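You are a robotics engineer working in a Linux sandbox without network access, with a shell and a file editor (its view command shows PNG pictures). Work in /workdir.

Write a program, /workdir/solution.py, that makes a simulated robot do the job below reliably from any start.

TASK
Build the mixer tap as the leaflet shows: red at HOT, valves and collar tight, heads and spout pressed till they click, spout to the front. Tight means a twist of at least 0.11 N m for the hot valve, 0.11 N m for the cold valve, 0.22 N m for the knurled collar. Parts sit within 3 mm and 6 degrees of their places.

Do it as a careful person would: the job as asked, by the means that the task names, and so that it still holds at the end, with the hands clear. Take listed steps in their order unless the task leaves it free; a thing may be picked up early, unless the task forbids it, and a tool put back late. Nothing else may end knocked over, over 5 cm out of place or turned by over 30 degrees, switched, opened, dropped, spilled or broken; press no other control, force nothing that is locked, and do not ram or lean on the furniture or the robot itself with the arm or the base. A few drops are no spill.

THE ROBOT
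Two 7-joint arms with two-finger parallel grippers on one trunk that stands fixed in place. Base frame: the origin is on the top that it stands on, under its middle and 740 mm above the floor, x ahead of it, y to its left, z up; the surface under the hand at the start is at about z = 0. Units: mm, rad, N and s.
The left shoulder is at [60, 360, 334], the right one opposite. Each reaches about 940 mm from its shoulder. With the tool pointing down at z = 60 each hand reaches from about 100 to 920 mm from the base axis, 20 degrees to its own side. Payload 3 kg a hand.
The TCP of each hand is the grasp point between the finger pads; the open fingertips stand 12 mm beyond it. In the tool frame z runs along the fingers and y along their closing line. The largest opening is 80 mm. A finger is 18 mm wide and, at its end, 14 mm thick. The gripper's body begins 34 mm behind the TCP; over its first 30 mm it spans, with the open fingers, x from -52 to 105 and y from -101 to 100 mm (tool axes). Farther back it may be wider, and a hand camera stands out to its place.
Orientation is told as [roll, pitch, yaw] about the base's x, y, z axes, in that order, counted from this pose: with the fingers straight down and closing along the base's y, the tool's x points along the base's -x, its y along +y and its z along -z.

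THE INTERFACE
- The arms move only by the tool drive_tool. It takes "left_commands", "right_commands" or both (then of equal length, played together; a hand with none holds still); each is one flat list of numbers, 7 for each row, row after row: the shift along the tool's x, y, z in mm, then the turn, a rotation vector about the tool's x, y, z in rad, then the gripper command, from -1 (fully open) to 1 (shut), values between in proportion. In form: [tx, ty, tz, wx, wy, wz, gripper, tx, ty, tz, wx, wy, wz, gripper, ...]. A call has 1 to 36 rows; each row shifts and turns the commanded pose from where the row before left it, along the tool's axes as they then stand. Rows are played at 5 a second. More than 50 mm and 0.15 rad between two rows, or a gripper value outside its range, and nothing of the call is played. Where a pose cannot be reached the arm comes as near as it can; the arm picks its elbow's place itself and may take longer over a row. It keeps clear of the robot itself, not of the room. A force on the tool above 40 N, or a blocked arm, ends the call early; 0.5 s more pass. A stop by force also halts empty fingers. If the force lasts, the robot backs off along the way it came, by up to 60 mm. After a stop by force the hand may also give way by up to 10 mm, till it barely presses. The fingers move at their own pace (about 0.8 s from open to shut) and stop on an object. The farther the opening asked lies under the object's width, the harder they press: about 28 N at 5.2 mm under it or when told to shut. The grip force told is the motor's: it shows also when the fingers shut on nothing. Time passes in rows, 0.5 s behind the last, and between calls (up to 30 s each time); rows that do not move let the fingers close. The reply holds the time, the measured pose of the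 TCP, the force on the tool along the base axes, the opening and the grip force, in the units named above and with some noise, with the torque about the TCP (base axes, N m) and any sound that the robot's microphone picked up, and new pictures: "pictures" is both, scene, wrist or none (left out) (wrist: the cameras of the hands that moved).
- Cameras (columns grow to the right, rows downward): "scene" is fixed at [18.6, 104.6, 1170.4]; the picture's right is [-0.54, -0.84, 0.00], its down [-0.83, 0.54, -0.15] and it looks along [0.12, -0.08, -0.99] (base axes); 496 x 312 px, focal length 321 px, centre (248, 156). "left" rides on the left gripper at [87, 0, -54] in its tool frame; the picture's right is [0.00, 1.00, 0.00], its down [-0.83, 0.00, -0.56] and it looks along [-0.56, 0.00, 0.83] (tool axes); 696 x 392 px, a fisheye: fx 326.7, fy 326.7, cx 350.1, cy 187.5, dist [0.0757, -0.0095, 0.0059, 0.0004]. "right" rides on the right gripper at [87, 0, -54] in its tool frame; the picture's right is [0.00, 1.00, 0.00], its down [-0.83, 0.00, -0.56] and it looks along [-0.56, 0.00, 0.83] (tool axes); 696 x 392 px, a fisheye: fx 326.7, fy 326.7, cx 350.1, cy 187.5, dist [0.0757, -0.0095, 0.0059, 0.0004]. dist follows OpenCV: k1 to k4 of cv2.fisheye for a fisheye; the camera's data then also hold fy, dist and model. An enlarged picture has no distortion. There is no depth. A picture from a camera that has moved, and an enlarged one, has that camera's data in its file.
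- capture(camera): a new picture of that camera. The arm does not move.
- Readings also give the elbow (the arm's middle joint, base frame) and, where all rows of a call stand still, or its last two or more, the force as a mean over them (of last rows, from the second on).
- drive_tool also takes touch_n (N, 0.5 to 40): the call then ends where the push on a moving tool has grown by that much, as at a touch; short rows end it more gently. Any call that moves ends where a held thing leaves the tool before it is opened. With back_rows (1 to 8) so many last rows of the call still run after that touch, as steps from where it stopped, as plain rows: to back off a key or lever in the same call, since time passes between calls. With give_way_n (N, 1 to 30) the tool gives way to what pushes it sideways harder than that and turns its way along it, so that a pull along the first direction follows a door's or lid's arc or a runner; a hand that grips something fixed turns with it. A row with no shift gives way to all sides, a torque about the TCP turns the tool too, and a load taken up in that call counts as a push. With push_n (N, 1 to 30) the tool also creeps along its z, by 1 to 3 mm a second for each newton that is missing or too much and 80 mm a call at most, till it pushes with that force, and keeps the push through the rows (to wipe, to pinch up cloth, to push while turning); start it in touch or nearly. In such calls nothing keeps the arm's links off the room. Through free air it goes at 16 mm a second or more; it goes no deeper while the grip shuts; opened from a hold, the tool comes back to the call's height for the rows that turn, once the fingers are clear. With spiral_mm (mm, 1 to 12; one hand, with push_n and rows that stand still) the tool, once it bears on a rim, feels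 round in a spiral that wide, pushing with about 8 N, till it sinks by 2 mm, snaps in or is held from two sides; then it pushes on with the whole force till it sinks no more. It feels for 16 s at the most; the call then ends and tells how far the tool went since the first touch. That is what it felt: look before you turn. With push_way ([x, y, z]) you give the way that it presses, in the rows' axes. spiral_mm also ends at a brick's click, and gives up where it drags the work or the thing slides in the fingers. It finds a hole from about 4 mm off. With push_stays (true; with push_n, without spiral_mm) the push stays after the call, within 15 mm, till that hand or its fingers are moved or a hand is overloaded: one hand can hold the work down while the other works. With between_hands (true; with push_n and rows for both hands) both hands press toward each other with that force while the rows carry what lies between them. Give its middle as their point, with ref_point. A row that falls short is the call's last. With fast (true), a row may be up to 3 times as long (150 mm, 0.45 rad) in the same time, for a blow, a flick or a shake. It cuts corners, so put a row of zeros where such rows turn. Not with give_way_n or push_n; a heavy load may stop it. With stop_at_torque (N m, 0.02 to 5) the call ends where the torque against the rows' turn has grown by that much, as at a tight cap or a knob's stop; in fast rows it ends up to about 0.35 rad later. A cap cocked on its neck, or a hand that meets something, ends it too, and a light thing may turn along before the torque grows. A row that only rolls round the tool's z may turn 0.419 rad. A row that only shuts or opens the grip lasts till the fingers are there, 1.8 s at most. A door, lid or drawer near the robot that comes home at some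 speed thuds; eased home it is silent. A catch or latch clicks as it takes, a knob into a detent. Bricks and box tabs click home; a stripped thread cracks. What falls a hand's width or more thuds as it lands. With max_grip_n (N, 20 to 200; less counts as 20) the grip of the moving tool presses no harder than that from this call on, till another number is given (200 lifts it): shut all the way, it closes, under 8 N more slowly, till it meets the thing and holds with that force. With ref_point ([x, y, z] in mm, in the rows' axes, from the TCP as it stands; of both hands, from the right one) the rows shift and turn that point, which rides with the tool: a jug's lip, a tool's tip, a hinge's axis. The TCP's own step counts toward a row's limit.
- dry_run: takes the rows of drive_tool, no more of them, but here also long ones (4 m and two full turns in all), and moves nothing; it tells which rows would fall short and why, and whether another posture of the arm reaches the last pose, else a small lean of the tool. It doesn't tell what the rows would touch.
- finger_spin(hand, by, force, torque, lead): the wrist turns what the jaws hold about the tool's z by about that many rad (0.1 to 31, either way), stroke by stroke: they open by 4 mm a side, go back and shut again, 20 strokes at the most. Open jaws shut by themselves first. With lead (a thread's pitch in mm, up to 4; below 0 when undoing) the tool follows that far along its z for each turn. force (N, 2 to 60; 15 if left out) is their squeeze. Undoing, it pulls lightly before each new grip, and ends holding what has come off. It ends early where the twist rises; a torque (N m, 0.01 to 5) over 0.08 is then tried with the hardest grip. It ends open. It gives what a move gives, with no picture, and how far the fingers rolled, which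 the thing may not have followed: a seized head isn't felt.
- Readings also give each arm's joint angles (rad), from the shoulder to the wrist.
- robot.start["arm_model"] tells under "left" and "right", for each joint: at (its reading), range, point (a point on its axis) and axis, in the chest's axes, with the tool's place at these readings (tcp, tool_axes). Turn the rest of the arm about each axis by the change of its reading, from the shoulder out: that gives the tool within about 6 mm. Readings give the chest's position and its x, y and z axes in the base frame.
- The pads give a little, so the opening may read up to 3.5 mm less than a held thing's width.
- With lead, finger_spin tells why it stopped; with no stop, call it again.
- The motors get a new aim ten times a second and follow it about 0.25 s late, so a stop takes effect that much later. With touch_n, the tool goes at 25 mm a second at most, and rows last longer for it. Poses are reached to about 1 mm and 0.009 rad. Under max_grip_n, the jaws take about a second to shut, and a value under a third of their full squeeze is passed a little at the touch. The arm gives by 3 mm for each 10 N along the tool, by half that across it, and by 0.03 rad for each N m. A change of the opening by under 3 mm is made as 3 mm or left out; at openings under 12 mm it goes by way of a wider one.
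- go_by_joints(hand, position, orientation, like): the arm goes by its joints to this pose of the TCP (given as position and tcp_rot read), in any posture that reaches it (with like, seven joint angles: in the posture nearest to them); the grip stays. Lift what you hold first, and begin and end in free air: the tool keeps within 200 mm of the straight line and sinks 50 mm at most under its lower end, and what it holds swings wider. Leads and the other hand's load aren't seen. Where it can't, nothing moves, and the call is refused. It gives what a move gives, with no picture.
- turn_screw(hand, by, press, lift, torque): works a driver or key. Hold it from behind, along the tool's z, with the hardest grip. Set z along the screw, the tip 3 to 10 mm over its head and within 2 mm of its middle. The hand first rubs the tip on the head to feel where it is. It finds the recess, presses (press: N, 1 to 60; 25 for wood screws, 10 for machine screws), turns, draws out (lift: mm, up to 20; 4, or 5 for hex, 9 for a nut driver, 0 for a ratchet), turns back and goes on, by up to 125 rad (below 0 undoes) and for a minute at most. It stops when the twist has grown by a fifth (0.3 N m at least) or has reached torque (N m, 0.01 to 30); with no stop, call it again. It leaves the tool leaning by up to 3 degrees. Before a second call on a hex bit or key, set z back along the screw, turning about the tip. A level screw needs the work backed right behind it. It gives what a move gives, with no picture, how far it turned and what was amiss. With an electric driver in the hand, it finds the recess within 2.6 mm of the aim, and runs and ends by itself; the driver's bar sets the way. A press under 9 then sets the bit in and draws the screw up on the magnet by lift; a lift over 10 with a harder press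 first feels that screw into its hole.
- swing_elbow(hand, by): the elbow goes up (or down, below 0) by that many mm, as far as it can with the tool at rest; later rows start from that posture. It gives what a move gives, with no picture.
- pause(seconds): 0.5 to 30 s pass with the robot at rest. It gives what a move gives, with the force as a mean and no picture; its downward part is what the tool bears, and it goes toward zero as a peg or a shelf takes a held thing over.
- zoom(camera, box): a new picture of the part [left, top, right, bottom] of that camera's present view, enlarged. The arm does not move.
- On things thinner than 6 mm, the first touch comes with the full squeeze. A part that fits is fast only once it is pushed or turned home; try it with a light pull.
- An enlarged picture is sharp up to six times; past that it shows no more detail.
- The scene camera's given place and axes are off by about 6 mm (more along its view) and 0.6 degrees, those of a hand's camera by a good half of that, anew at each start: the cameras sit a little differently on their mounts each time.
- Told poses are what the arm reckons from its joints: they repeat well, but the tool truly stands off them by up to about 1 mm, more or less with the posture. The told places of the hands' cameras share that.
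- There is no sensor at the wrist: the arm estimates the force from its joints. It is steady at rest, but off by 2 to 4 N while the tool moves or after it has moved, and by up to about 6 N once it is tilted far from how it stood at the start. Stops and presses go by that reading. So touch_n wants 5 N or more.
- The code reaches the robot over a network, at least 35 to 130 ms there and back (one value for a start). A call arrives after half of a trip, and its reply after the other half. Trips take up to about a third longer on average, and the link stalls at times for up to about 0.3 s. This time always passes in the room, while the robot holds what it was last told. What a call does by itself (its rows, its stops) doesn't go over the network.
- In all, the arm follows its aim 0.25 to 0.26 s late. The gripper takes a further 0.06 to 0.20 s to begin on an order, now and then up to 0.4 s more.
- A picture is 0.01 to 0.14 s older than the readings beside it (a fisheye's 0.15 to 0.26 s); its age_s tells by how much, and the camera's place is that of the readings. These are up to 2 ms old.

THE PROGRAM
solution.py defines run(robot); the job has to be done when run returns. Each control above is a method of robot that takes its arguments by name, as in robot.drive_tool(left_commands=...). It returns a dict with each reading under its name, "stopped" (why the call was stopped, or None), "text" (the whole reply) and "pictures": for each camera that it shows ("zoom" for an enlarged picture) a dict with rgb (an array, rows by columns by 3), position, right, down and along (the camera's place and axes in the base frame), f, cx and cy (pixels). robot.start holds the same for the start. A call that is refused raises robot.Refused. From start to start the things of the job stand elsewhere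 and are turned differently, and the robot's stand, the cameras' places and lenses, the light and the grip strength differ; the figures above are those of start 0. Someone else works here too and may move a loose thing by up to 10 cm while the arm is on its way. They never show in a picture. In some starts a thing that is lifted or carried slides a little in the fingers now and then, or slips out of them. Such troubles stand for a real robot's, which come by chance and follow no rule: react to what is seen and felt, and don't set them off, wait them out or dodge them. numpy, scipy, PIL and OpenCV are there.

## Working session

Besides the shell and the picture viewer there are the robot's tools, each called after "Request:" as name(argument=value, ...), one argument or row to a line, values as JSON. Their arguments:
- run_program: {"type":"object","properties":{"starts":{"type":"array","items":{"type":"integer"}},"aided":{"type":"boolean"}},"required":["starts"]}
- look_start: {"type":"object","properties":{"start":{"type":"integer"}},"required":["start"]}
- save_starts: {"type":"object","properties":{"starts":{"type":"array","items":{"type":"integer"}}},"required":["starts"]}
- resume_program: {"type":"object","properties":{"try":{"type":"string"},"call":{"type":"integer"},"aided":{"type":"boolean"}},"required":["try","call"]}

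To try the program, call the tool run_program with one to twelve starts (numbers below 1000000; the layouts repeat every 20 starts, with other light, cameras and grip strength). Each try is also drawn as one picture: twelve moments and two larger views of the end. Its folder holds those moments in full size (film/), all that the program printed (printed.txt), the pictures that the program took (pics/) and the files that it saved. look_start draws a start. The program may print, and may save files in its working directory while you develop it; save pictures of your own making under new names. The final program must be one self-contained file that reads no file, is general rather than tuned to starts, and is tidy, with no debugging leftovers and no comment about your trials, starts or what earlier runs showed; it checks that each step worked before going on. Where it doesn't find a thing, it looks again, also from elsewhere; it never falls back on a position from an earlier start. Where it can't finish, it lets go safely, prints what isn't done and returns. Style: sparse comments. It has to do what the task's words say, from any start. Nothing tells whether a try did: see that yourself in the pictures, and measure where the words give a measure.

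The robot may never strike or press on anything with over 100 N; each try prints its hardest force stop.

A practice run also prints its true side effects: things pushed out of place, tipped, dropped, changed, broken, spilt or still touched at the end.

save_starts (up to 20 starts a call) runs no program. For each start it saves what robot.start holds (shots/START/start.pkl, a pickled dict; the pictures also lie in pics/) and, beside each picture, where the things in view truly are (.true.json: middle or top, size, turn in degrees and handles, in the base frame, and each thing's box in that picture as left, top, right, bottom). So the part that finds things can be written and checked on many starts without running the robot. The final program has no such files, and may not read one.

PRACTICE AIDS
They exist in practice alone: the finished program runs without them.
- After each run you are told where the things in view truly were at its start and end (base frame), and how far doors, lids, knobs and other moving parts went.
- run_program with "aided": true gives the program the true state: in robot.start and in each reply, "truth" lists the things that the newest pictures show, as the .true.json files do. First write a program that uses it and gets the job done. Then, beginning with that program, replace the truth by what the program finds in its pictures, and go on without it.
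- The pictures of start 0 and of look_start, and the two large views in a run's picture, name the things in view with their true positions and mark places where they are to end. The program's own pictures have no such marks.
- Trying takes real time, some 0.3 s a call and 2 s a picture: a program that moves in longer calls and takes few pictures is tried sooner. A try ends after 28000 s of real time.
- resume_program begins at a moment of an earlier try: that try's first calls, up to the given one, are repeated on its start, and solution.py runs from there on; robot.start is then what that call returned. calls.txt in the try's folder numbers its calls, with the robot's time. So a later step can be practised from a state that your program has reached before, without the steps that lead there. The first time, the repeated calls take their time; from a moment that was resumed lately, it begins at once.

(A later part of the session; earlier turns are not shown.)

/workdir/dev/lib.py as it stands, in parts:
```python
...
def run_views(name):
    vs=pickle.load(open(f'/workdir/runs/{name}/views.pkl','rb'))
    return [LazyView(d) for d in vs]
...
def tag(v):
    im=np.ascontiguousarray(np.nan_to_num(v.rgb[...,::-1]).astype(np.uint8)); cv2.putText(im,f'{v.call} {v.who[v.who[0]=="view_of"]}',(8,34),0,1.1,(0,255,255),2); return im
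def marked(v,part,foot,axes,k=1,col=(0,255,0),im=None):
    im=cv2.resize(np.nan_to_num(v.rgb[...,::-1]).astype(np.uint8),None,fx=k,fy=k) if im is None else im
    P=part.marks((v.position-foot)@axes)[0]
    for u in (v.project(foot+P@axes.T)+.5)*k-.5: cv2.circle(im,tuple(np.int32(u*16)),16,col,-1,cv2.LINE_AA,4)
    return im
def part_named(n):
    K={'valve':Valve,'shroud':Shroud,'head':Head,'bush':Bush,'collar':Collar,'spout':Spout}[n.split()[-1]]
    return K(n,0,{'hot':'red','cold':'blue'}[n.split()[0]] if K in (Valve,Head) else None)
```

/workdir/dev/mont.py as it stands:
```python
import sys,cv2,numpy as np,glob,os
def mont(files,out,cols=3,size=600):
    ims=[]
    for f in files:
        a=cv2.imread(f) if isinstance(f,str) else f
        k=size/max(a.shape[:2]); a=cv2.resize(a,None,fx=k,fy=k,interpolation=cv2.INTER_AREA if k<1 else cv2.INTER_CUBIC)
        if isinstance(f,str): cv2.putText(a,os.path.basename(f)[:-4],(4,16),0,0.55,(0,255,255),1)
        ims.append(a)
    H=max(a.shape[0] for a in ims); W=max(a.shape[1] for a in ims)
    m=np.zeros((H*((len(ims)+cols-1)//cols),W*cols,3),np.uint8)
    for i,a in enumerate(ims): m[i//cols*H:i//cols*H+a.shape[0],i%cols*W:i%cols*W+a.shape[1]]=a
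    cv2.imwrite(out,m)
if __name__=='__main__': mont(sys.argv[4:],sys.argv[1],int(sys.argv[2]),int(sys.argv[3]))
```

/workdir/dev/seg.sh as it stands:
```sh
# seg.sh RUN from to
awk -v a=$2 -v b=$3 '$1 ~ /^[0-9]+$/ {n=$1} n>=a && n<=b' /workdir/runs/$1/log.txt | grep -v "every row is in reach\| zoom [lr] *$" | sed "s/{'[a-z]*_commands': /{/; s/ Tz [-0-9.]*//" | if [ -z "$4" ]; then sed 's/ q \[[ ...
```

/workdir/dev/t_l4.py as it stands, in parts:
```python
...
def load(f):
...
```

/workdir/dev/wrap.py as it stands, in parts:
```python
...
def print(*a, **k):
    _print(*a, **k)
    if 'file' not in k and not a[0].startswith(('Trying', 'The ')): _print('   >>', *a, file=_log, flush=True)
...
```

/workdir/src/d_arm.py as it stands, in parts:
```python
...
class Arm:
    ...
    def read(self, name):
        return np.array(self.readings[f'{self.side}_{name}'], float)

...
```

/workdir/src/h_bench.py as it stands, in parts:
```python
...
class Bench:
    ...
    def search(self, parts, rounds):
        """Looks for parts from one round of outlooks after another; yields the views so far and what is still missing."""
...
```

Request:
run_program(
  starts=[121,118,124,116],
  aided=true,
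)

```text
start 121: the program ran to its end; ended at 1181 s after 733 calls; force stops 0; side effects: none; picture: runs/060_start121/film.png
truly, at the start (base frame, mm): valve shroud middle [223.0, 540.0, 22.0], turned -171.0 degrees; valve shroud middle [175.0, 674.0, 22.0], turned 5.0 degrees; spout bush middle [394.0, 243.0, 13.0], turned -30.0 degrees; hot valve middle [299.0, 621.0, 11.0], turned 109.0 degrees; hot tap head middle [369.0, -164.0, 16.0], turned -91.0 degrees; cold valve middle [315.0, 463.0, 33.0], turned -90.0 degrees; cold tap head middle [143.0, -167.0, 16.0], turned 18.0 degrees; swan neck spout middle [317.0, -50.0, 115.0], turned -90.0 degrees; leaflet middle [588.0, 275.0, 133.0], turned -93.0 degrees
truly, at the end (base frame, mm): valve shroud middle [275.0, 110.0, 104.0], turned -50.0 degrees; valve shroud middle [274.0, 290.0, 104.0], turned -100.0 degrees; spout bush middle [275.0, 200.0, 103.0], turned -61.0 degrees; hot valve middle [275.0, 290.0, 113.0], turned -90.0 degrees; hot tap head middle [275.0, 290.0, 143.0], turned -120.0 degrees; cold valve middle [275.0, 110.0, 113.0], turned -157.0 degrees; cold tap head middle [275.0, 110.0, 143.0], turned -117.0 degrees; knurled collar middle [275.0, 200.0, 109.0], turned -16.0 degrees; swan neck spout middle [216.0, 200.0, 195.0], turned -90.0 degrees
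The cold valve is tight at 0.46 N m.
The hot valve is tight at 0.53 N m.
Trying again: the hot head is not where it was.
The collar is tight at 0.70 N m.

start 118: the program ran to its end; ended at 1799 s after 1160 calls; force stops 2, the hardest at 60 N; side effects: mx spout on the floor; picture: runs/060_start118/film.png
truly, at the start (base frame, mm): valve shroud middle [200.0, -1.0, 22.0], turned -100.0 degrees; valve shroud middle [69.0, 141.0, 22.0], turned -74.0 degrees; spout bush middle [378.0, 151.0, 13.0], turned 1.0 degrees; hot valve middle [232.0, 161.0, 11.0], turned -95.0 degrees; hot tap head middle [326.0, -527.0, 16.0], turned -71.0 degrees; cold valve middle [315.0, 63.0, 33.0], turned -90.0 degrees; cold tap head middle [249.0, -539.0, 16.0], turned -105.0 degrees; knurled collar middle [200.0, -450.0, 10.0], turned -61.0 degrees; swan neck spout middle [317.0, -450.0, 115.0], turned -90.0 degrees; leaflet middle [570.0, -207.0, 133.0], turned -104.0 degrees
truly, at the end (base frame, mm): valve shroud middle [275.0, -111.0, 104.0], turned -116.0 degrees; valve shroud middle [276.0, -289.0, 104.0], turned 75.0 degrees; spout bush middle [275.0, -200.0, 103.0], turned -18.0 degrees; hot tap head middle [275.0, -110.0, 143.0], turned -69.0 degrees; cold tap head middle [275.0, -290.0, 143.0], turned -30.0 degrees; knurled collar middle [275.0, -200.0, 109.0], turned 77.0 degrees
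The cold valve is tight at 0.75 N m.
The hot valve is tight at 0.64 N m.
Trying again: the hot head slipped out of the fingers.
Trying again: the hot head slipped out of the fingers.
The collar is tight at 0.79 N m.
Trying again: the spout did not go home.
Trying again: the spout needs a new grip.
Trying again: the spout is not where it was.
Trying again: the spout cannot be taken upright.
Trying again: the right hand met something.
Trying again: the spout cannot be taken upright.
Trying again: the spout cannot be taken upright.
Trying again: the right arm was stopped on its way.
Trying again: the spout cannot be taken upright.
Trying again: the spout is not where it was.
Trying again: the spout is not where it was.
Stopped: the spout is not where it was. Not fitted: spout.

start 124: the program ran to its end; ended at 1161 s after 704 calls; force stops 0; side effects: none; picture: runs/060_start124/film.png
truly, at the start (base frame, mm): valve shroud middle [95.0, 95.0, 22.0], turned 105.0 degrees; valve shroud middle [366.0, 206.0, 22.0], turned -32.0 degrees; spout bush middle [92.0, 179.0, 13.0], turned -63.0 degrees; hot valve middle [333.0, 481.0, 11.0], turned 149.0 degrees; hot tap head middle [296.0, -206.0, 16.0], turned -81.0 degrees; cold valve middle [315.0, 363.0, 33.0], turned -90.0 degrees; cold tap head middle [121.0, -114.0, 16.0], turned 153.0 degrees; knurled collar middle [137.0, -42.0, 10.0], turned -76.0 degrees; swan neck spout middle [317.0, -150.0, 115.0], turned -90.0 degrees; leaflet middle [608.0, 133.0, 133.0], turned -91.0 degrees; thread tape reel middle [740.0, -410.0, 8.0], turned -90.0 degrees
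truly, at the end (base frame, mm): valve shroud middle [274.0, 10.0, 104.0], turned 86.0 degrees; valve shroud middle [276.0, 191.0, 104.0], turned -65.0 degrees; spout bush middle [275.0, 100.0, 102.0], turned -76.0 degrees; hot valve middle [275.0, 190.0, 113.0], turned -105.0 degrees; hot tap head middle [275.0, 190.0, 143.0], turned -96.0 degrees; cold valve middle [275.0, 10.0, 113.0], turned -114.0 degrees; cold tap head middle [275.0, 10.0, 143.0], turned 138.0 degrees; knurled collar middle [275.0, 100.0, 109.0], turned -153.0 degrees; swan neck spout middle [216.0, 100.0, 195.0], turned -90.0 degrees
The cold valve is tight at 0.50 N m.
The hot valve is tight at 0.58 N m.
Trying again: the hot shroud is not where it was.
The collar is tight at 0.59 N m.

start 116: the program ran to its end; ended at 1306 s after 801 calls; force stops 0; side effects: none; picture: runs/060_start116/film.png
truly, at the start (base frame, mm): valve shroud middle [80.0, 134.0, 22.0], turned -34.0 degrees; valve shroud middle [464.0, 243.0, 22.0], turned 94.0 degrees; spout bush middle [370.0, 232.0, 13.0], turned -101.0 degrees; hot valve middle [413.0, 551.0, 11.0], turned 21.0 degrees; hot tap head middle [358.0, -241.0, 16.0], turned -118.0 degrees; cold valve middle [315.0, 363.0, 33.0], turned -90.0 degrees; cold tap head middle [105.0, -190.0, 16.0], turned -130.0 degrees; knurled collar middle [114.0, -97.0, 10.0], turned -105.0 degrees; swan neck spout middle [317.0, -150.0, 115.0], turned -90.0 degrees; leaflet middle [605.0, 54.0, 133.0], turned -91.0 degrees
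truly, at the end (base frame, mm): valve shroud middle [275.0, 11.0, 104.0], turned -50.0 degrees; valve shroud middle [275.0, 191.0, 104.0], turned 82.0 degrees; spout bush middle [275.0, 100.0, 103.0], turned -146.0 degrees; hot valve middle [275.0, 190.0, 113.0], turned -117.0 degrees; hot tap head middle [275.0, 190.0, 143.0], turned -125.0 degrees; cold valve middle [275.0, 10.0, 113.0], turned -115.0 degrees; cold tap head middle [275.0, 10.0, 143.0], turned -146.0 degrees; knurled collar middle [275.0, 100.0, 109.0], turned 27.0 degrees; swan neck spout middle [216.0, 100.0, 195.0], turned -90.0 degrees
The cold valve is tight at 0.73 N m.
The hot valve is tight at 0.43 N m.
Trying again: the hot shroud is not where it was.
Trying again: no free way for the right arm.
Trying again: no free way for the right arm.
The collar is tight at 0.71 N m.
```

```bash
cd /workdir; n=$(grep -n "===== spout" runs/060_start118/log.txt | head -1 | cut -d: -f1); sed -n "$n,\$p" runs/060_start118/log.txt | grep -v -E "jump<|rest<|enlarged<|settle<" | sed -e 's/ q \[[^]]*\]//' -e "s/{'[a-z]*_commands'/{/" -e 's/ drive / /' -e 's/; the commanded pose.*//' | cut -c1-230 | head -90
```

```text
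   # ===== spout -0.21
876 set_opening<come_over<take r  1307.5 [391.9, -359.9, 738.8] [-0.105, -0.098, 0.808] F [-2.2, 0.9, -1.2] Tz -0.17 w 43.8
882 picture<view_of<look_closely captu r 
   # look spout 0.94 [ 380.02 -450.56    3.  ] [ 0.53 -4.62  0.  ] [-1.   -0.   -0.03] [-0.03  0.    1.  ]
   # look spout 0.93 [ 380.01 -450.47    3.  ] [-0.01  0.08  0.  ] [-1.   -0.   -0.03] [-0.03  0.    1.  ]
883 line<reach<descend r  1317.4 [420.2, -352.9, 195.0] [-0.033, 0.688, 1.03] F [-1.7, 2.4, 0.2] Tz -0.12 w 43.8
884 in_reach<descend<take dry_r r  every row is in reach
885 line<descend<take r {: 24, 'touch_n': 10} 1322.8 [374.3, -449.5, 149.7] [-0.046, 0.688, 1.023] F [-2.2, -0.3, 1.0] Tz -0.1 w 43.8
888 set_opening<take<fetch r  1325.6 [375.1, -450.0, 148.6] [-0.035, 0.686, 1.028] F [-2.2, 1.2, 2.4] Tz -0.03 w 22.0
889 line<ease_out<lift r  1326.4 [376.4, -449.8, 148.6] [-0.026, 0.691, 1.033] F [-4.2, 0.4, 1.2] Tz -0.07 w 22.0
890 line<ease_out<lift r {: 20, 'touch_n': 18, 'give_way_n': 2} 1330.9 [378.7, -452.1, 187.9] [-0.099, 0.653, 0.939] F [-1.5, -0.7, -4.4] Tz -0.32 w 21.7
891 line<reach<lift r {: 6, 'touch_n': 20} 1332.7 [378.5, -451.8, 209.0] [-0.094, 0.651, 0.942] F [-3.2, 1.1, -2.8] Tz -0.22 w 21.7
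892 line<withdraw<take r  1336.0 [420.3, -352.8, 209.5] [-0.094, 0.651, 0.942] F [-2.0, 0.9, -0.7] Tz -0.16 w 21.7
894 picture<view_of<check_hold captu r 
   # hold 0.6 [-16.39  -1.44   4.42] [-1.69 -6.95  2.41] TRUE off [-3.5  1.9 13.2] tilt 4 vs 5
   # updated TRUE off [ 7.8  1.  -1.5] tilt 4 vs 11
898 picture<view_of<check_hold captu r 
   # hold 0.6 [-7.87 -3.97 -0.71] [ 1.65 -1.37  0.12] TRUE off [ 8.8  1.3 -1.4] tilt 8 vs 0
   # updated TRUE off [15.5  3.5 -4.7] tilt 8 vs 2
899 line<reach<descend r  1350.7 [278.4, -192.4, 332.0] [0.046, 0.85, 1.117] F [-2.4, 0.5, -2.0] Tz -0.13 w 21.7
900 in_reach<descend<lower dry_r r  every row is in reach
901 line<descend<lower r {: 9, 'touch_n': 10} 1353.1 [277.5, -192.9, 289.9] [0.044, 0.848, 1.117] F [-3.3, 0.3, -0.8] Tz -0.05 w 21.7
904 line<lower<insert r {: 24, 'touch_n': 6} 1356.7 [277.6, -193.1, 279.8] [0.043, 0.841, 1.117] F [-0.7, 0.1, -0.1] Tz -0.31 w 21.7 stopped in row 7 (right hand): the force on the tool changed by as much as was asked
905 push_down<lower<insert r {: 10, 'push_n': 10, 'push_way': [-0.75, -0.03, 0.67], 'spiral_mm': 4} 1365.5 [279.8, -191.6, 241.5] [0.113, 0.887, 1.169] F [-1.3, 1.5, 3.6] Tz -0.13 w 21.7 the right tool went since the first touch: 
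   # short [ 1.74  1.29 -4.36]
907 picture<view_of<check_hold captu r 
   # hold 0.63 [-1.98 -2.2  -2.24] [ 0.61 -0.71  0.46] TRUE off [16.8  3.  -5. ] tilt 15 vs 4
   # updated TRUE off [18.6  3.8 -4.6] tilt 15 vs 3
   # front [-1.   -0.    0.04]
908 push_down<insert r {: 10, 'push_n': 30, 'push_way': [-0.78, -0.07, 0.63], 'give_way_n': 3} 1373.0 [282.7, -188.9, 240.2] [0.138, 0.936, 1.187] F [1.2, 3.8, 26.4] Tz -0.06 w 21.7
909 push_down<insert r {: 10, 'push_n': 30, 'push_way': [-0.81, -0.08, 0.59], 'give_way_n': 3} 1375.6 [283.8, -188.3, 239.7] [0.148, 0.942, 1.196] F [1.2, 2.6, 27.9] Tz -0.17 w 21.7
910 push_down<insert r {: 10, 'push_n': 30, 'push_way': [-0.81, -0.09, 0.58], 'give_way_n': 3} 1378.1 [284.9, -187.7, 239.4] [0.155, 0.942, 1.201] F [0.1, 3.1, 27.0] Tz -0.13 w 21.7
911 line<insert r {: 16, 'touch_n': 34} 1380.5 [285.7, -186.1, 234.5] [0.161, 0.941, 1.204] F [-3.7, 0.4, -1.6] Tz -0.03 w 21.7 stopped in row 9 (right hand): the force on the tool passed its limit at 40 N (the readings are from a
   # SETBACK the spout did not go home
912 line<withdraw<back_off r  1383.6 [278.2, -193.7, 332.5] [0.161, 0.941, 1.204] F [-3.0, 1.9, -1.9] Tz -0.22 w 21.7
915 picture<view_of<check_hold captu r 
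   # hold 0.63 [-0.54 -0.96  0.5 ] [ 0.41  0.28 -0.14] TRUE off [24.4  3.2 -6.7] tilt 13 vs 0
   # updated TRUE off [25.   4.1 -7.1] tilt 13 vs 0
916 line<reach<descend r  1390.2 [277.0, -193.5, 332.6] [0.065, 0.853, 1.121] F [-3.5, 0.5, -0.8] Tz -0.17 w 21.7
917 in_reach<descend<lower dry_r r  every row is in reach
918 line<descend<lower r {: 9, 'touch_n': 10} 1392.6 [276.2, -193.6, 290.8] [0.065, 0.853, 1.121] F [-1.9, -0.3, -1.2] Tz -0.11 w 21.7
920 line<lower<insert r {: 23, 'touch_n': 6} 1398.5 [277.4, -194.3, 245.0] [0.065, 0.853, 1.121] F [-2.4, 1.9, -0.7] Tz 0.02 w 21.7
   # short [ 0.52 -0.16 -1.67]
922 picture<view_of<check_hold captu r 
   # hold 0.59 [-5.7   5.09  7.97] [-9.11  0.1   5.86] TRUE off [24.5  4.  -7.6] tilt 12 vs 0
   # updated TRUE off [36.3 -2.5 -6. ] tilt 12 vs 2
   # front [-0.98  0.19  0.03]
923 set_opening<let_go<check_front r  1404.3 [277.4, -194.3, 245.1] [0.065, 0.853, 1.121] F [-1.7, 1.6, 0.8] Tz -0.05 w 37.4
924 line<withdraw<let_go r  1406.7 [310.1, -139.3, 264.7] [0.065, 0.853, 1.121] F [-3.0, 1.6, 0.7] Tz -0.08 w 37.4 heard: thud, thud, thud
   # SETBACK the spout needs a new grip
   # ===== spout -0.19
925 set_opening<come_over<take r  1407.9 [310.1, -139.4, 264.6] [0.065, 0.853, 1.121] F [-3.0, 1.6, 0.8] Tz -0.09 w 43.8
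928 picture<view_of<look_closely captu r 
   # look spout 0.03 [ 273.36 -199.89   70.13] [ 3.63 -0.06  0.  ] [-0.98  0.19  0.02] [ 0.02 -0.01  1.  ]
   # SETBACK the spout is not where it was
930 set_opening<look_down<find_spout_again r  1414.4 [330.2, -109.5, 430.2] [0.002, 0.599, 0.0] F [-1.5, 1.1, 2.1] Tz -0.28 w 79.4
932 picture<look_down<find_spout_again captu r 
934 set_opening<look_down<find_spout_again r  1418.3 [330.1, -330.1, 429.5] [0.002, 0.597, 0.003] F [-1.5, 1.9, 2.5] Tz -0.22 w 79.4
936 picture<look_down<find_spout_again captu r 
939 set_opening<look_down<find_spout_again l  1426.4 [330.5, 109.9, 430.5] [-0.004, 0.599, -0.002] F [2.1, -1.5, 0.1] Tz -0.12 w 79.8
941 picture<look_down<find_spout_again captu l 
   # fallen 0.74 [ 634.59 -153.53   75.85] [ 0.91 -0.14 -0.39]
945 set_opening<look_down<find_spout_again r  1437.2 [489.8, -336.5, 240.4] [-0.001, 0.597, -0.003] F [-1.6, 1.0, 2.2] Tz -0.28 w 79.4
947 picture<look_down<find_spout_again captu r 
949 set_opening<look_down<find_spout_again r  1441.0 [489.8, -207.1, 239.8] [0.004, 0.602, 0.0] F [-0.8, -0.8, 1.9] Tz -0.4 w 79.4
951 picture<look_down<find_spout_again captu r 
953 set_opening<look_down<find_spout_again r  1444.3 [490.1, -76.8, 239.7] [0.002, 0.597, 0.004] F [-1.5, 0.9, 1.7] Tz -0.22 w 79.4
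955 picture<look_down<find_spout_again captu r 
   # closer 0.21 [ 631.61 -152.76   71.98] [ 0.91 -0.17 -0.39]
   # ===== spout None
   # move_out spout -0.5
   # ===== spout None
   # move_out spout -0.52
   # ===== spout None
   # move_out spout -0.56
   # ===== spout None
   # move_out spout -0.57
   # ===== spout None
   # move_out spout -0.95
   # ===== spout None
   # move_out spout -0.89
   # ===== spout None
   # move_out spout -1.02
   # ===== spout None
   # move_out spout -1.21
   # ===== spout None
   # move_out spout -1.29
   # SETBACK the spout cannot be taken upright
957 set_opening<look_down<find_spout_again r  1478.1 [329.9, -109.9, 429.9] [0.0, 0.599, 0.002] F [-0.9, 0.6, 1.5] Tz -0.28 w 79.4
959 picture<look_down<find_spout_again captu r 
```

```bash
cd /workdir; sed -n '/^class Spout/,$p' src/f_parts.py; cat dev/wrap.py | head -70
```

```text
class Spout(Part):
    """Its own x axis points to the outlet."""
    sections = ((0, 39, 10, PLAIN), (39, 48, 14, PLAIN), (48, 154, 11, PLAIN))
    rings = ((45.4, 13.8, LIGHT, ROUND), (48.3, 10.9, DARK, ROUND))
    width, grip_height, lift = 22, 146, 60
    play, guesses = np.array([2, 0.5, 2, 0.08, 0.08, 0.15]), 20000
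    entry, rest, home, clicks = 119, 81, 81, True

    @staticmethod
    def bend(angles):
        return np.stack([60 - 60 * np.cos(angles), 0 * angles, 154 + 60 * np.sin(angles)], -1)

    def line(self):
        return np.vstack([np.outer(np.arange(54, 154, 5), UP), self.bend(np.linspace(0, np.pi, 38)), [[120, 0, 149], [120, 0, 144]]])

    def balls(self):
        centres = np.vstack([np.outer([10, 25, 42], UP), self.line()[::3], [[120, 0, 132]]])
        return np.column_stack([centres, np.full(len(centres), 13.)])

    def solids(self):
        corners = np.vstack([[0, 0, 10], self.bend(np.linspace(0, np.pi, 7)), [120, 0, 130]]) @ self.axes.T + self.foot
        return [rod(a, b, 14) for a, b in zip(corners, corners[1:])]

    def grips(self):
        if self.stands:
            ways = [(np.pi + swing, 0.7, penalty) for swing, penalty in ((1.05, 0), (-1.05, 0), (0.6, 0.4), (-0.6, 0.4), (0, 0.9))]
        else:
            ways = [(side * np.pi / 2, tilt, 0) for tilt in (-0.9, -1.3, 1.15, 1.4) for side in (1, -1)]
        holds = [grips_at(self.grip_height * UP, yaw, tilt, 44, penalty) for yaw, tilt, penalty in ways]
        return [hold._replace(p=self.foot + (hold.p - 5 * self.lies * hold.R[..., 2]) @ self.axes.T, R=self.axes @ hold.R) for hold in holds]

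    def awkward_grips(self, dice):
        line = self.foot + self.line() @ self.axes.T
        along = unit(np.gradient(line, axis=0))
        choice, tilt = between(dice, [8, -0.4], [36, 0.7])
        i = choice.astype(int)
        yaw = np.arctan2(along[i, 1], along[i, 0]) + np.pi * (choice % 1 > 0.5)
        return grips_at(line[i], yaw, tilt, 40, abs(i - 19) / 15 + abs(tilt) + 3 * abs(along[i, 2]))

    def approach(self, R):
        return R[..., 2] * [-170, -170, -60] if self.stands else super().approach(R)

    def rest_axes(self, axes):
        return turn(2, np.arctan2(axes[1, 0], axes[0, 0])) @ turn(0, np.copysign(np.pi / 2, axes[2, 1]))

    def marks(self, eye):
        centres = self.line()
        along, sight = unit(np.gradient(centres, axis=0)), eye - centres
        across = np.cross(along, sight)
        near = np.minimum(10.8 / np.linalg.norm(across, axis=1, keepdims=True), 1)
        toward, aside = 10.8 * near * unit(np.cross(across, along)), 10.8 * np.sqrt(1 - near ** 2) * unit(across)
        tube = np.vstack([centres + toward + aside, centres + toward - aside]), np.vstack([along, along]), np.zeros(2 * len(centres))
        outlet, *rest = round_marks(eye - [120, 0, 0], [(126, 12, LIGHT, NEAR), (140, 12, LIGHT, NEAR)])
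        marks = [np.concatenate(group) for group in zip(tube, (outlet + [120, 0, 0], *rest), super().marks(eye))]
        sight, offsets = unit(eye - marks[0])[:, None], centres - marks[0][:, None]
        beside = offsets - sight * np.maximum((offsets * sight).sum(-1, keepdims=True), 0)
        return [m[np.linalg.norm(beside, axis=-1).min(1) > 10.6] for m in marks]

    def refit(self, view):
        def pose(x):
            return self.foot + at_height(x, 0), rotation(x[2:]) @ self.axes

        if self.stands:
            return self.trace(view, pose, np.zeros(5), [3, 3, 0.005, 0.005, 0.01], 8)
        return self.fit_views([view], SPOUT_PLAY / 2)

    def fit_views(self, views, spread):
        def pose(x):
            return self.middle + x[:3] + rotation(x[3:]) @ (self.foot - self.middle), rotation(x[3:]) @ self.axes

        def outline(x):
            foot, axes = pose(x)
            return [view.edge(foot + points @ axes.T, tangents @ axes.T) for view, (points, tangents, _) in zip(views, marks)]

        marks = [self.marks((view.position - self.foot) @ self.axes) for view in views]
        x, share = fit_outline([np.nan_to_num(view.shades()) for view in views], outline, np.zeros(6), spread, (8, 6, 4, 3), True)
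        return share, *pose(x)


class Load:
    """A part in the fingers; foot and axes are in the tool frame."""

    def __init__(self, part, p, R):
        self.part, self.width, self.origin = part, 0., None
        self.foot, self.axes = (part.foot - p) @ R, R.T @ part.axes

    off_axis = property(lambda self: np.linalg.norm(np.cross(self.foot, self.axes[:, 2])) > 20)

    def balls(self):
        return placed(self.part.balls(), self.foot, self.axes)

    def tool_pose(self, foot, axes):
        R = axes @ self.axes.T
        return foot - R @ self.foot, R

    def grips(self, foot, axes, opening, penalty=0.):
        return Grips(*self.tool_pose(foot, axes), np.full(len(axes), opening), np.full(len(axes), penalty))

    def centre(self):
        """Fingers that close on the part's axis square it and push it to their middle."""
        axis = self.axes[:, 2]
        if self.off_axis or -self.foot @ axis > self.part.height + 10:
            return
        if abs(axis[1]) < 0.5:
            self.axes = rotation(np.cross(axis, unit(axis * [1, 0, 1]))) @ self.axes
        self.foot[1] -= (self.foot + self.axes[:, 2] * self.part.height / 2)[1]

    def hung(self, R):
        """The spout as it hangs once it has slid through to the top of its bend."""
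        hung, y, z = copy(self), [0, np.sign(self.axes[1, 1]), 0], unit(R[2] * [1, 0, 1])
        hung.axes = np.column_stack([np.cross(y, z), y, z])
        hung.foot = -hung.axes @ Spout.bend(np.array(1.35))
        return hung

    def look(self, arm, view, play):
        """How the part sits in the fingers, as a camera sees it: a score, its foot and its axes."""
        def pose(x):
            swing = turn(1, x[..., 3]) @ turn(0, x[..., 4]) @ rotation(x[..., 5:] * self.axes[:, 2])
            return p + (swing @ self.foot + x[..., :3]) @ R.T, R @ swing @ self.axes

        def credit(fit):
            swing = np.linalg.norm(fit[2][:, 2] - self.axes[:, 2])
            return fit[0] - 0.4 * swing - 0.07 * (np.linalg.norm(fit[1] - self.foot) > 4)

        part, p, R, dice = self.part, arm.p, arm.R, np.random.default_rng(0)
        guesses = dice.normal(0, play, (part.guesses, 6)) * dice.random((part.guesses, 1))
        guesses[:, :3] -= np.outer(22 * dice.random(part.guesses) ** 2, R[2])
        guesses[0] = 0
        chosen = guesses[[0, *part.ranked(view, *pose(guesses))[:part.guesses // 250]]]
        fits = [part.trace(view, pose, guess, part.play, 1.5, ()) for guess in chosen]
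        return max([(score, (foot - p) @ R, R.T @ axes) for score, foot, axes in fits], key=credit)


import pickle as _pk, sys as _sys, time as _time, os as _os
np.set_printoptions(precision=2, suppress=True, linewidth=170)
_log = open('log.txt', 'w'); _views = []
def note(*a):
    print('   #', *[round(float(x), 2) if isinstance(x, (float, np.floating)) else x for x in a], file=_log, flush=True)
_print = print
def print(*a, **k):
    _print(*a, **k)
    if 'file' not in k and not a[0].startswith(('Trying', 'The ')): _print('   >>', *a, file=_log, flush=True)
class _Spy:
    def __init__(s, robot): s.robot = robot; s.start = robot.start; s.Refused = robot.Refused; s.n = 0; s.truth = None
    def __getattr__(s, name):
        def call(**kw):
            side = kw.get('hand') or kw.get('camera') or ('left' if 'left_commands' in kw else 'right' if 'right_commands' in kw else None)
            f = _sys._getframe(1); who = []
            while f and f.f_code.co_name != 'run':
                if f.f_code.co_name not in ('call', 'drive', 'enlarged', '_saving_fit', 'persist', 'fit', 'build'): who.append(f.f_code.co_name)
                f = f.f_back
            args = {k: (len(v) // 7 if k.endswith('commands') else np.round(v, 2).tolist()) for k, v in kw.items() if k not in ('hand', 'camera', 'position', 'orientation', 'box', 'like', 'pictures')}
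            head = f"{s.n + 1} {'<'.join(who[:3])} {name[:5]} {(side or ' ')[0]} {args if name in ('finger_spin',) or len(args) > 1 else ''}"
            try: r = getattr(s.robot, name)(**kw)
            except s.robot.Refused as e:
                _print(head, "REFUSED", e, np.round(kw.get('like', 0), 2), file=_log, flush=True); raise
            s.n += 1
            if r.get('truth') and r['pictures']: s.truth = r['truth']
            extra = [x[:400] for x in r['text'].split('\n') if not x.startswith(('left_', 'right_', 'chest', 'time_s', 'left joints', 'right joints', 'head pan', 'stops so far', 'taken')) and 'times; it has' not in x]
            if name == 'pause' and not extra: return r
            if side and side + '_position' in r:
                g = lambda k: r[side + '_' + k]
                _print(head, r['time_s'], g('position'), g('tcp_rot'), 'F', g('contact_force'), 'Tz', g('torque')[2], 'w', g('grip_width'), 'q', np.round(g('joint angles'), 2), *extra, file=_log, flush=True)
            else: _print(head, *extra, file=_log, flush=True)
            return r
        return call
def _thing(robot, part, near):
    t = robot.truth; t = t['things'] if isinstance(t, dict) else t
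    t = [x for x in t or [] if x['name'].split()[-1] == part.name.split()[-1]]
    return min(t, key=lambda x: np.linalg.norm(np.array(x['centre']) - near)) if t else None
def truly(arm):
    load = arm.load; c = arm.p + arm.R @ (load.foot + load.axes @ ([61, 0, 112] if isinstance(load.part, Spout) else load.part.height / 2 * UP)); x = _thing(arm.robot, load.part, c)
    return '' if x is None else f"TRUE off {((x['centre'] - c) @ arm.R).round(1)} tilt {x['tilt']} vs {np.degrees(np.arccos(min(1, (arm.R @ load.axes)[2, 2]))):.0f}"
def done(builder, part):
    arm = min(builder.arms, key=lambda a: a.p[2]); arm.view_of(part, part.foot, part.axes); x = _thing(arm.robot, part, part.middle)
    note('DONE', part.name, part.foot, x and (x['centre'], x['yaw'], x['tilt'], x['foot_top_z']))
_fit = Builder.fit
def _saving_fit(self, part):
    b = self.bench
    if not any(a.load for a in self.arms):
        _pk.dump(dict(parts={p.name: (p.foot, p.axes) for p in sum(self.stages, [])}, mounts={a.side: (a.mount, a.mount_axes) for a in self.arms}, bench=(b.centre, b.axes, b.block), bare=b.bare[::20, ::20],
                  solids={k: [(s.centre, s.half, s.axes, s.radius, s.barrel) for s in v] for k, v in self.room.solids.items()}, loose=[p.name for p in b.loose], undone=[part.name] + [p.name for p in self.undone if p is not part]), open(f'state_{self.robot.n}.pkl', 'wb'))
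    return _fit(self, part)
Builder.fit = _saving_fit
_run = run
def run(robot):
    spy = _Spy(robot); camera = Arm.camera; _os.makedirs('views', exist_ok=True)
    def saving(self, picture):
        v = camera(self, picture)
        if picture is not self.lens:
            _views.append(dict(v.__dict__, rgb=cv2.imencode('.jpg', picture['rgb'][..., ::-1], [1, 96, cv2.IMWRITE_JPEG_SAMPLING_FACTOR, cv2.IMWRITE_JPEG_SAMPLING_FACTOR_444])[1], call=spy.n, side=self.side, tool_p=self.p, tool_R=self.R, load=self.load and (self.load.part.name, self.load.foot.copy(), self.load.axes.copy()), opening=self.opening, truth=spy.truth,
                               who=[_sys._getframe(i).f_code.co_name for i in (2, 3, 4)], qs={k: self.readings[k + '_joint angles'] for k in OTHER}))
        return v
    Arm.camera = saving
    try: _run(spy)
    finally:
        _pk.dump(_views, open('views.pkl', 'wb')); note('cpu', _time.process_time())
```

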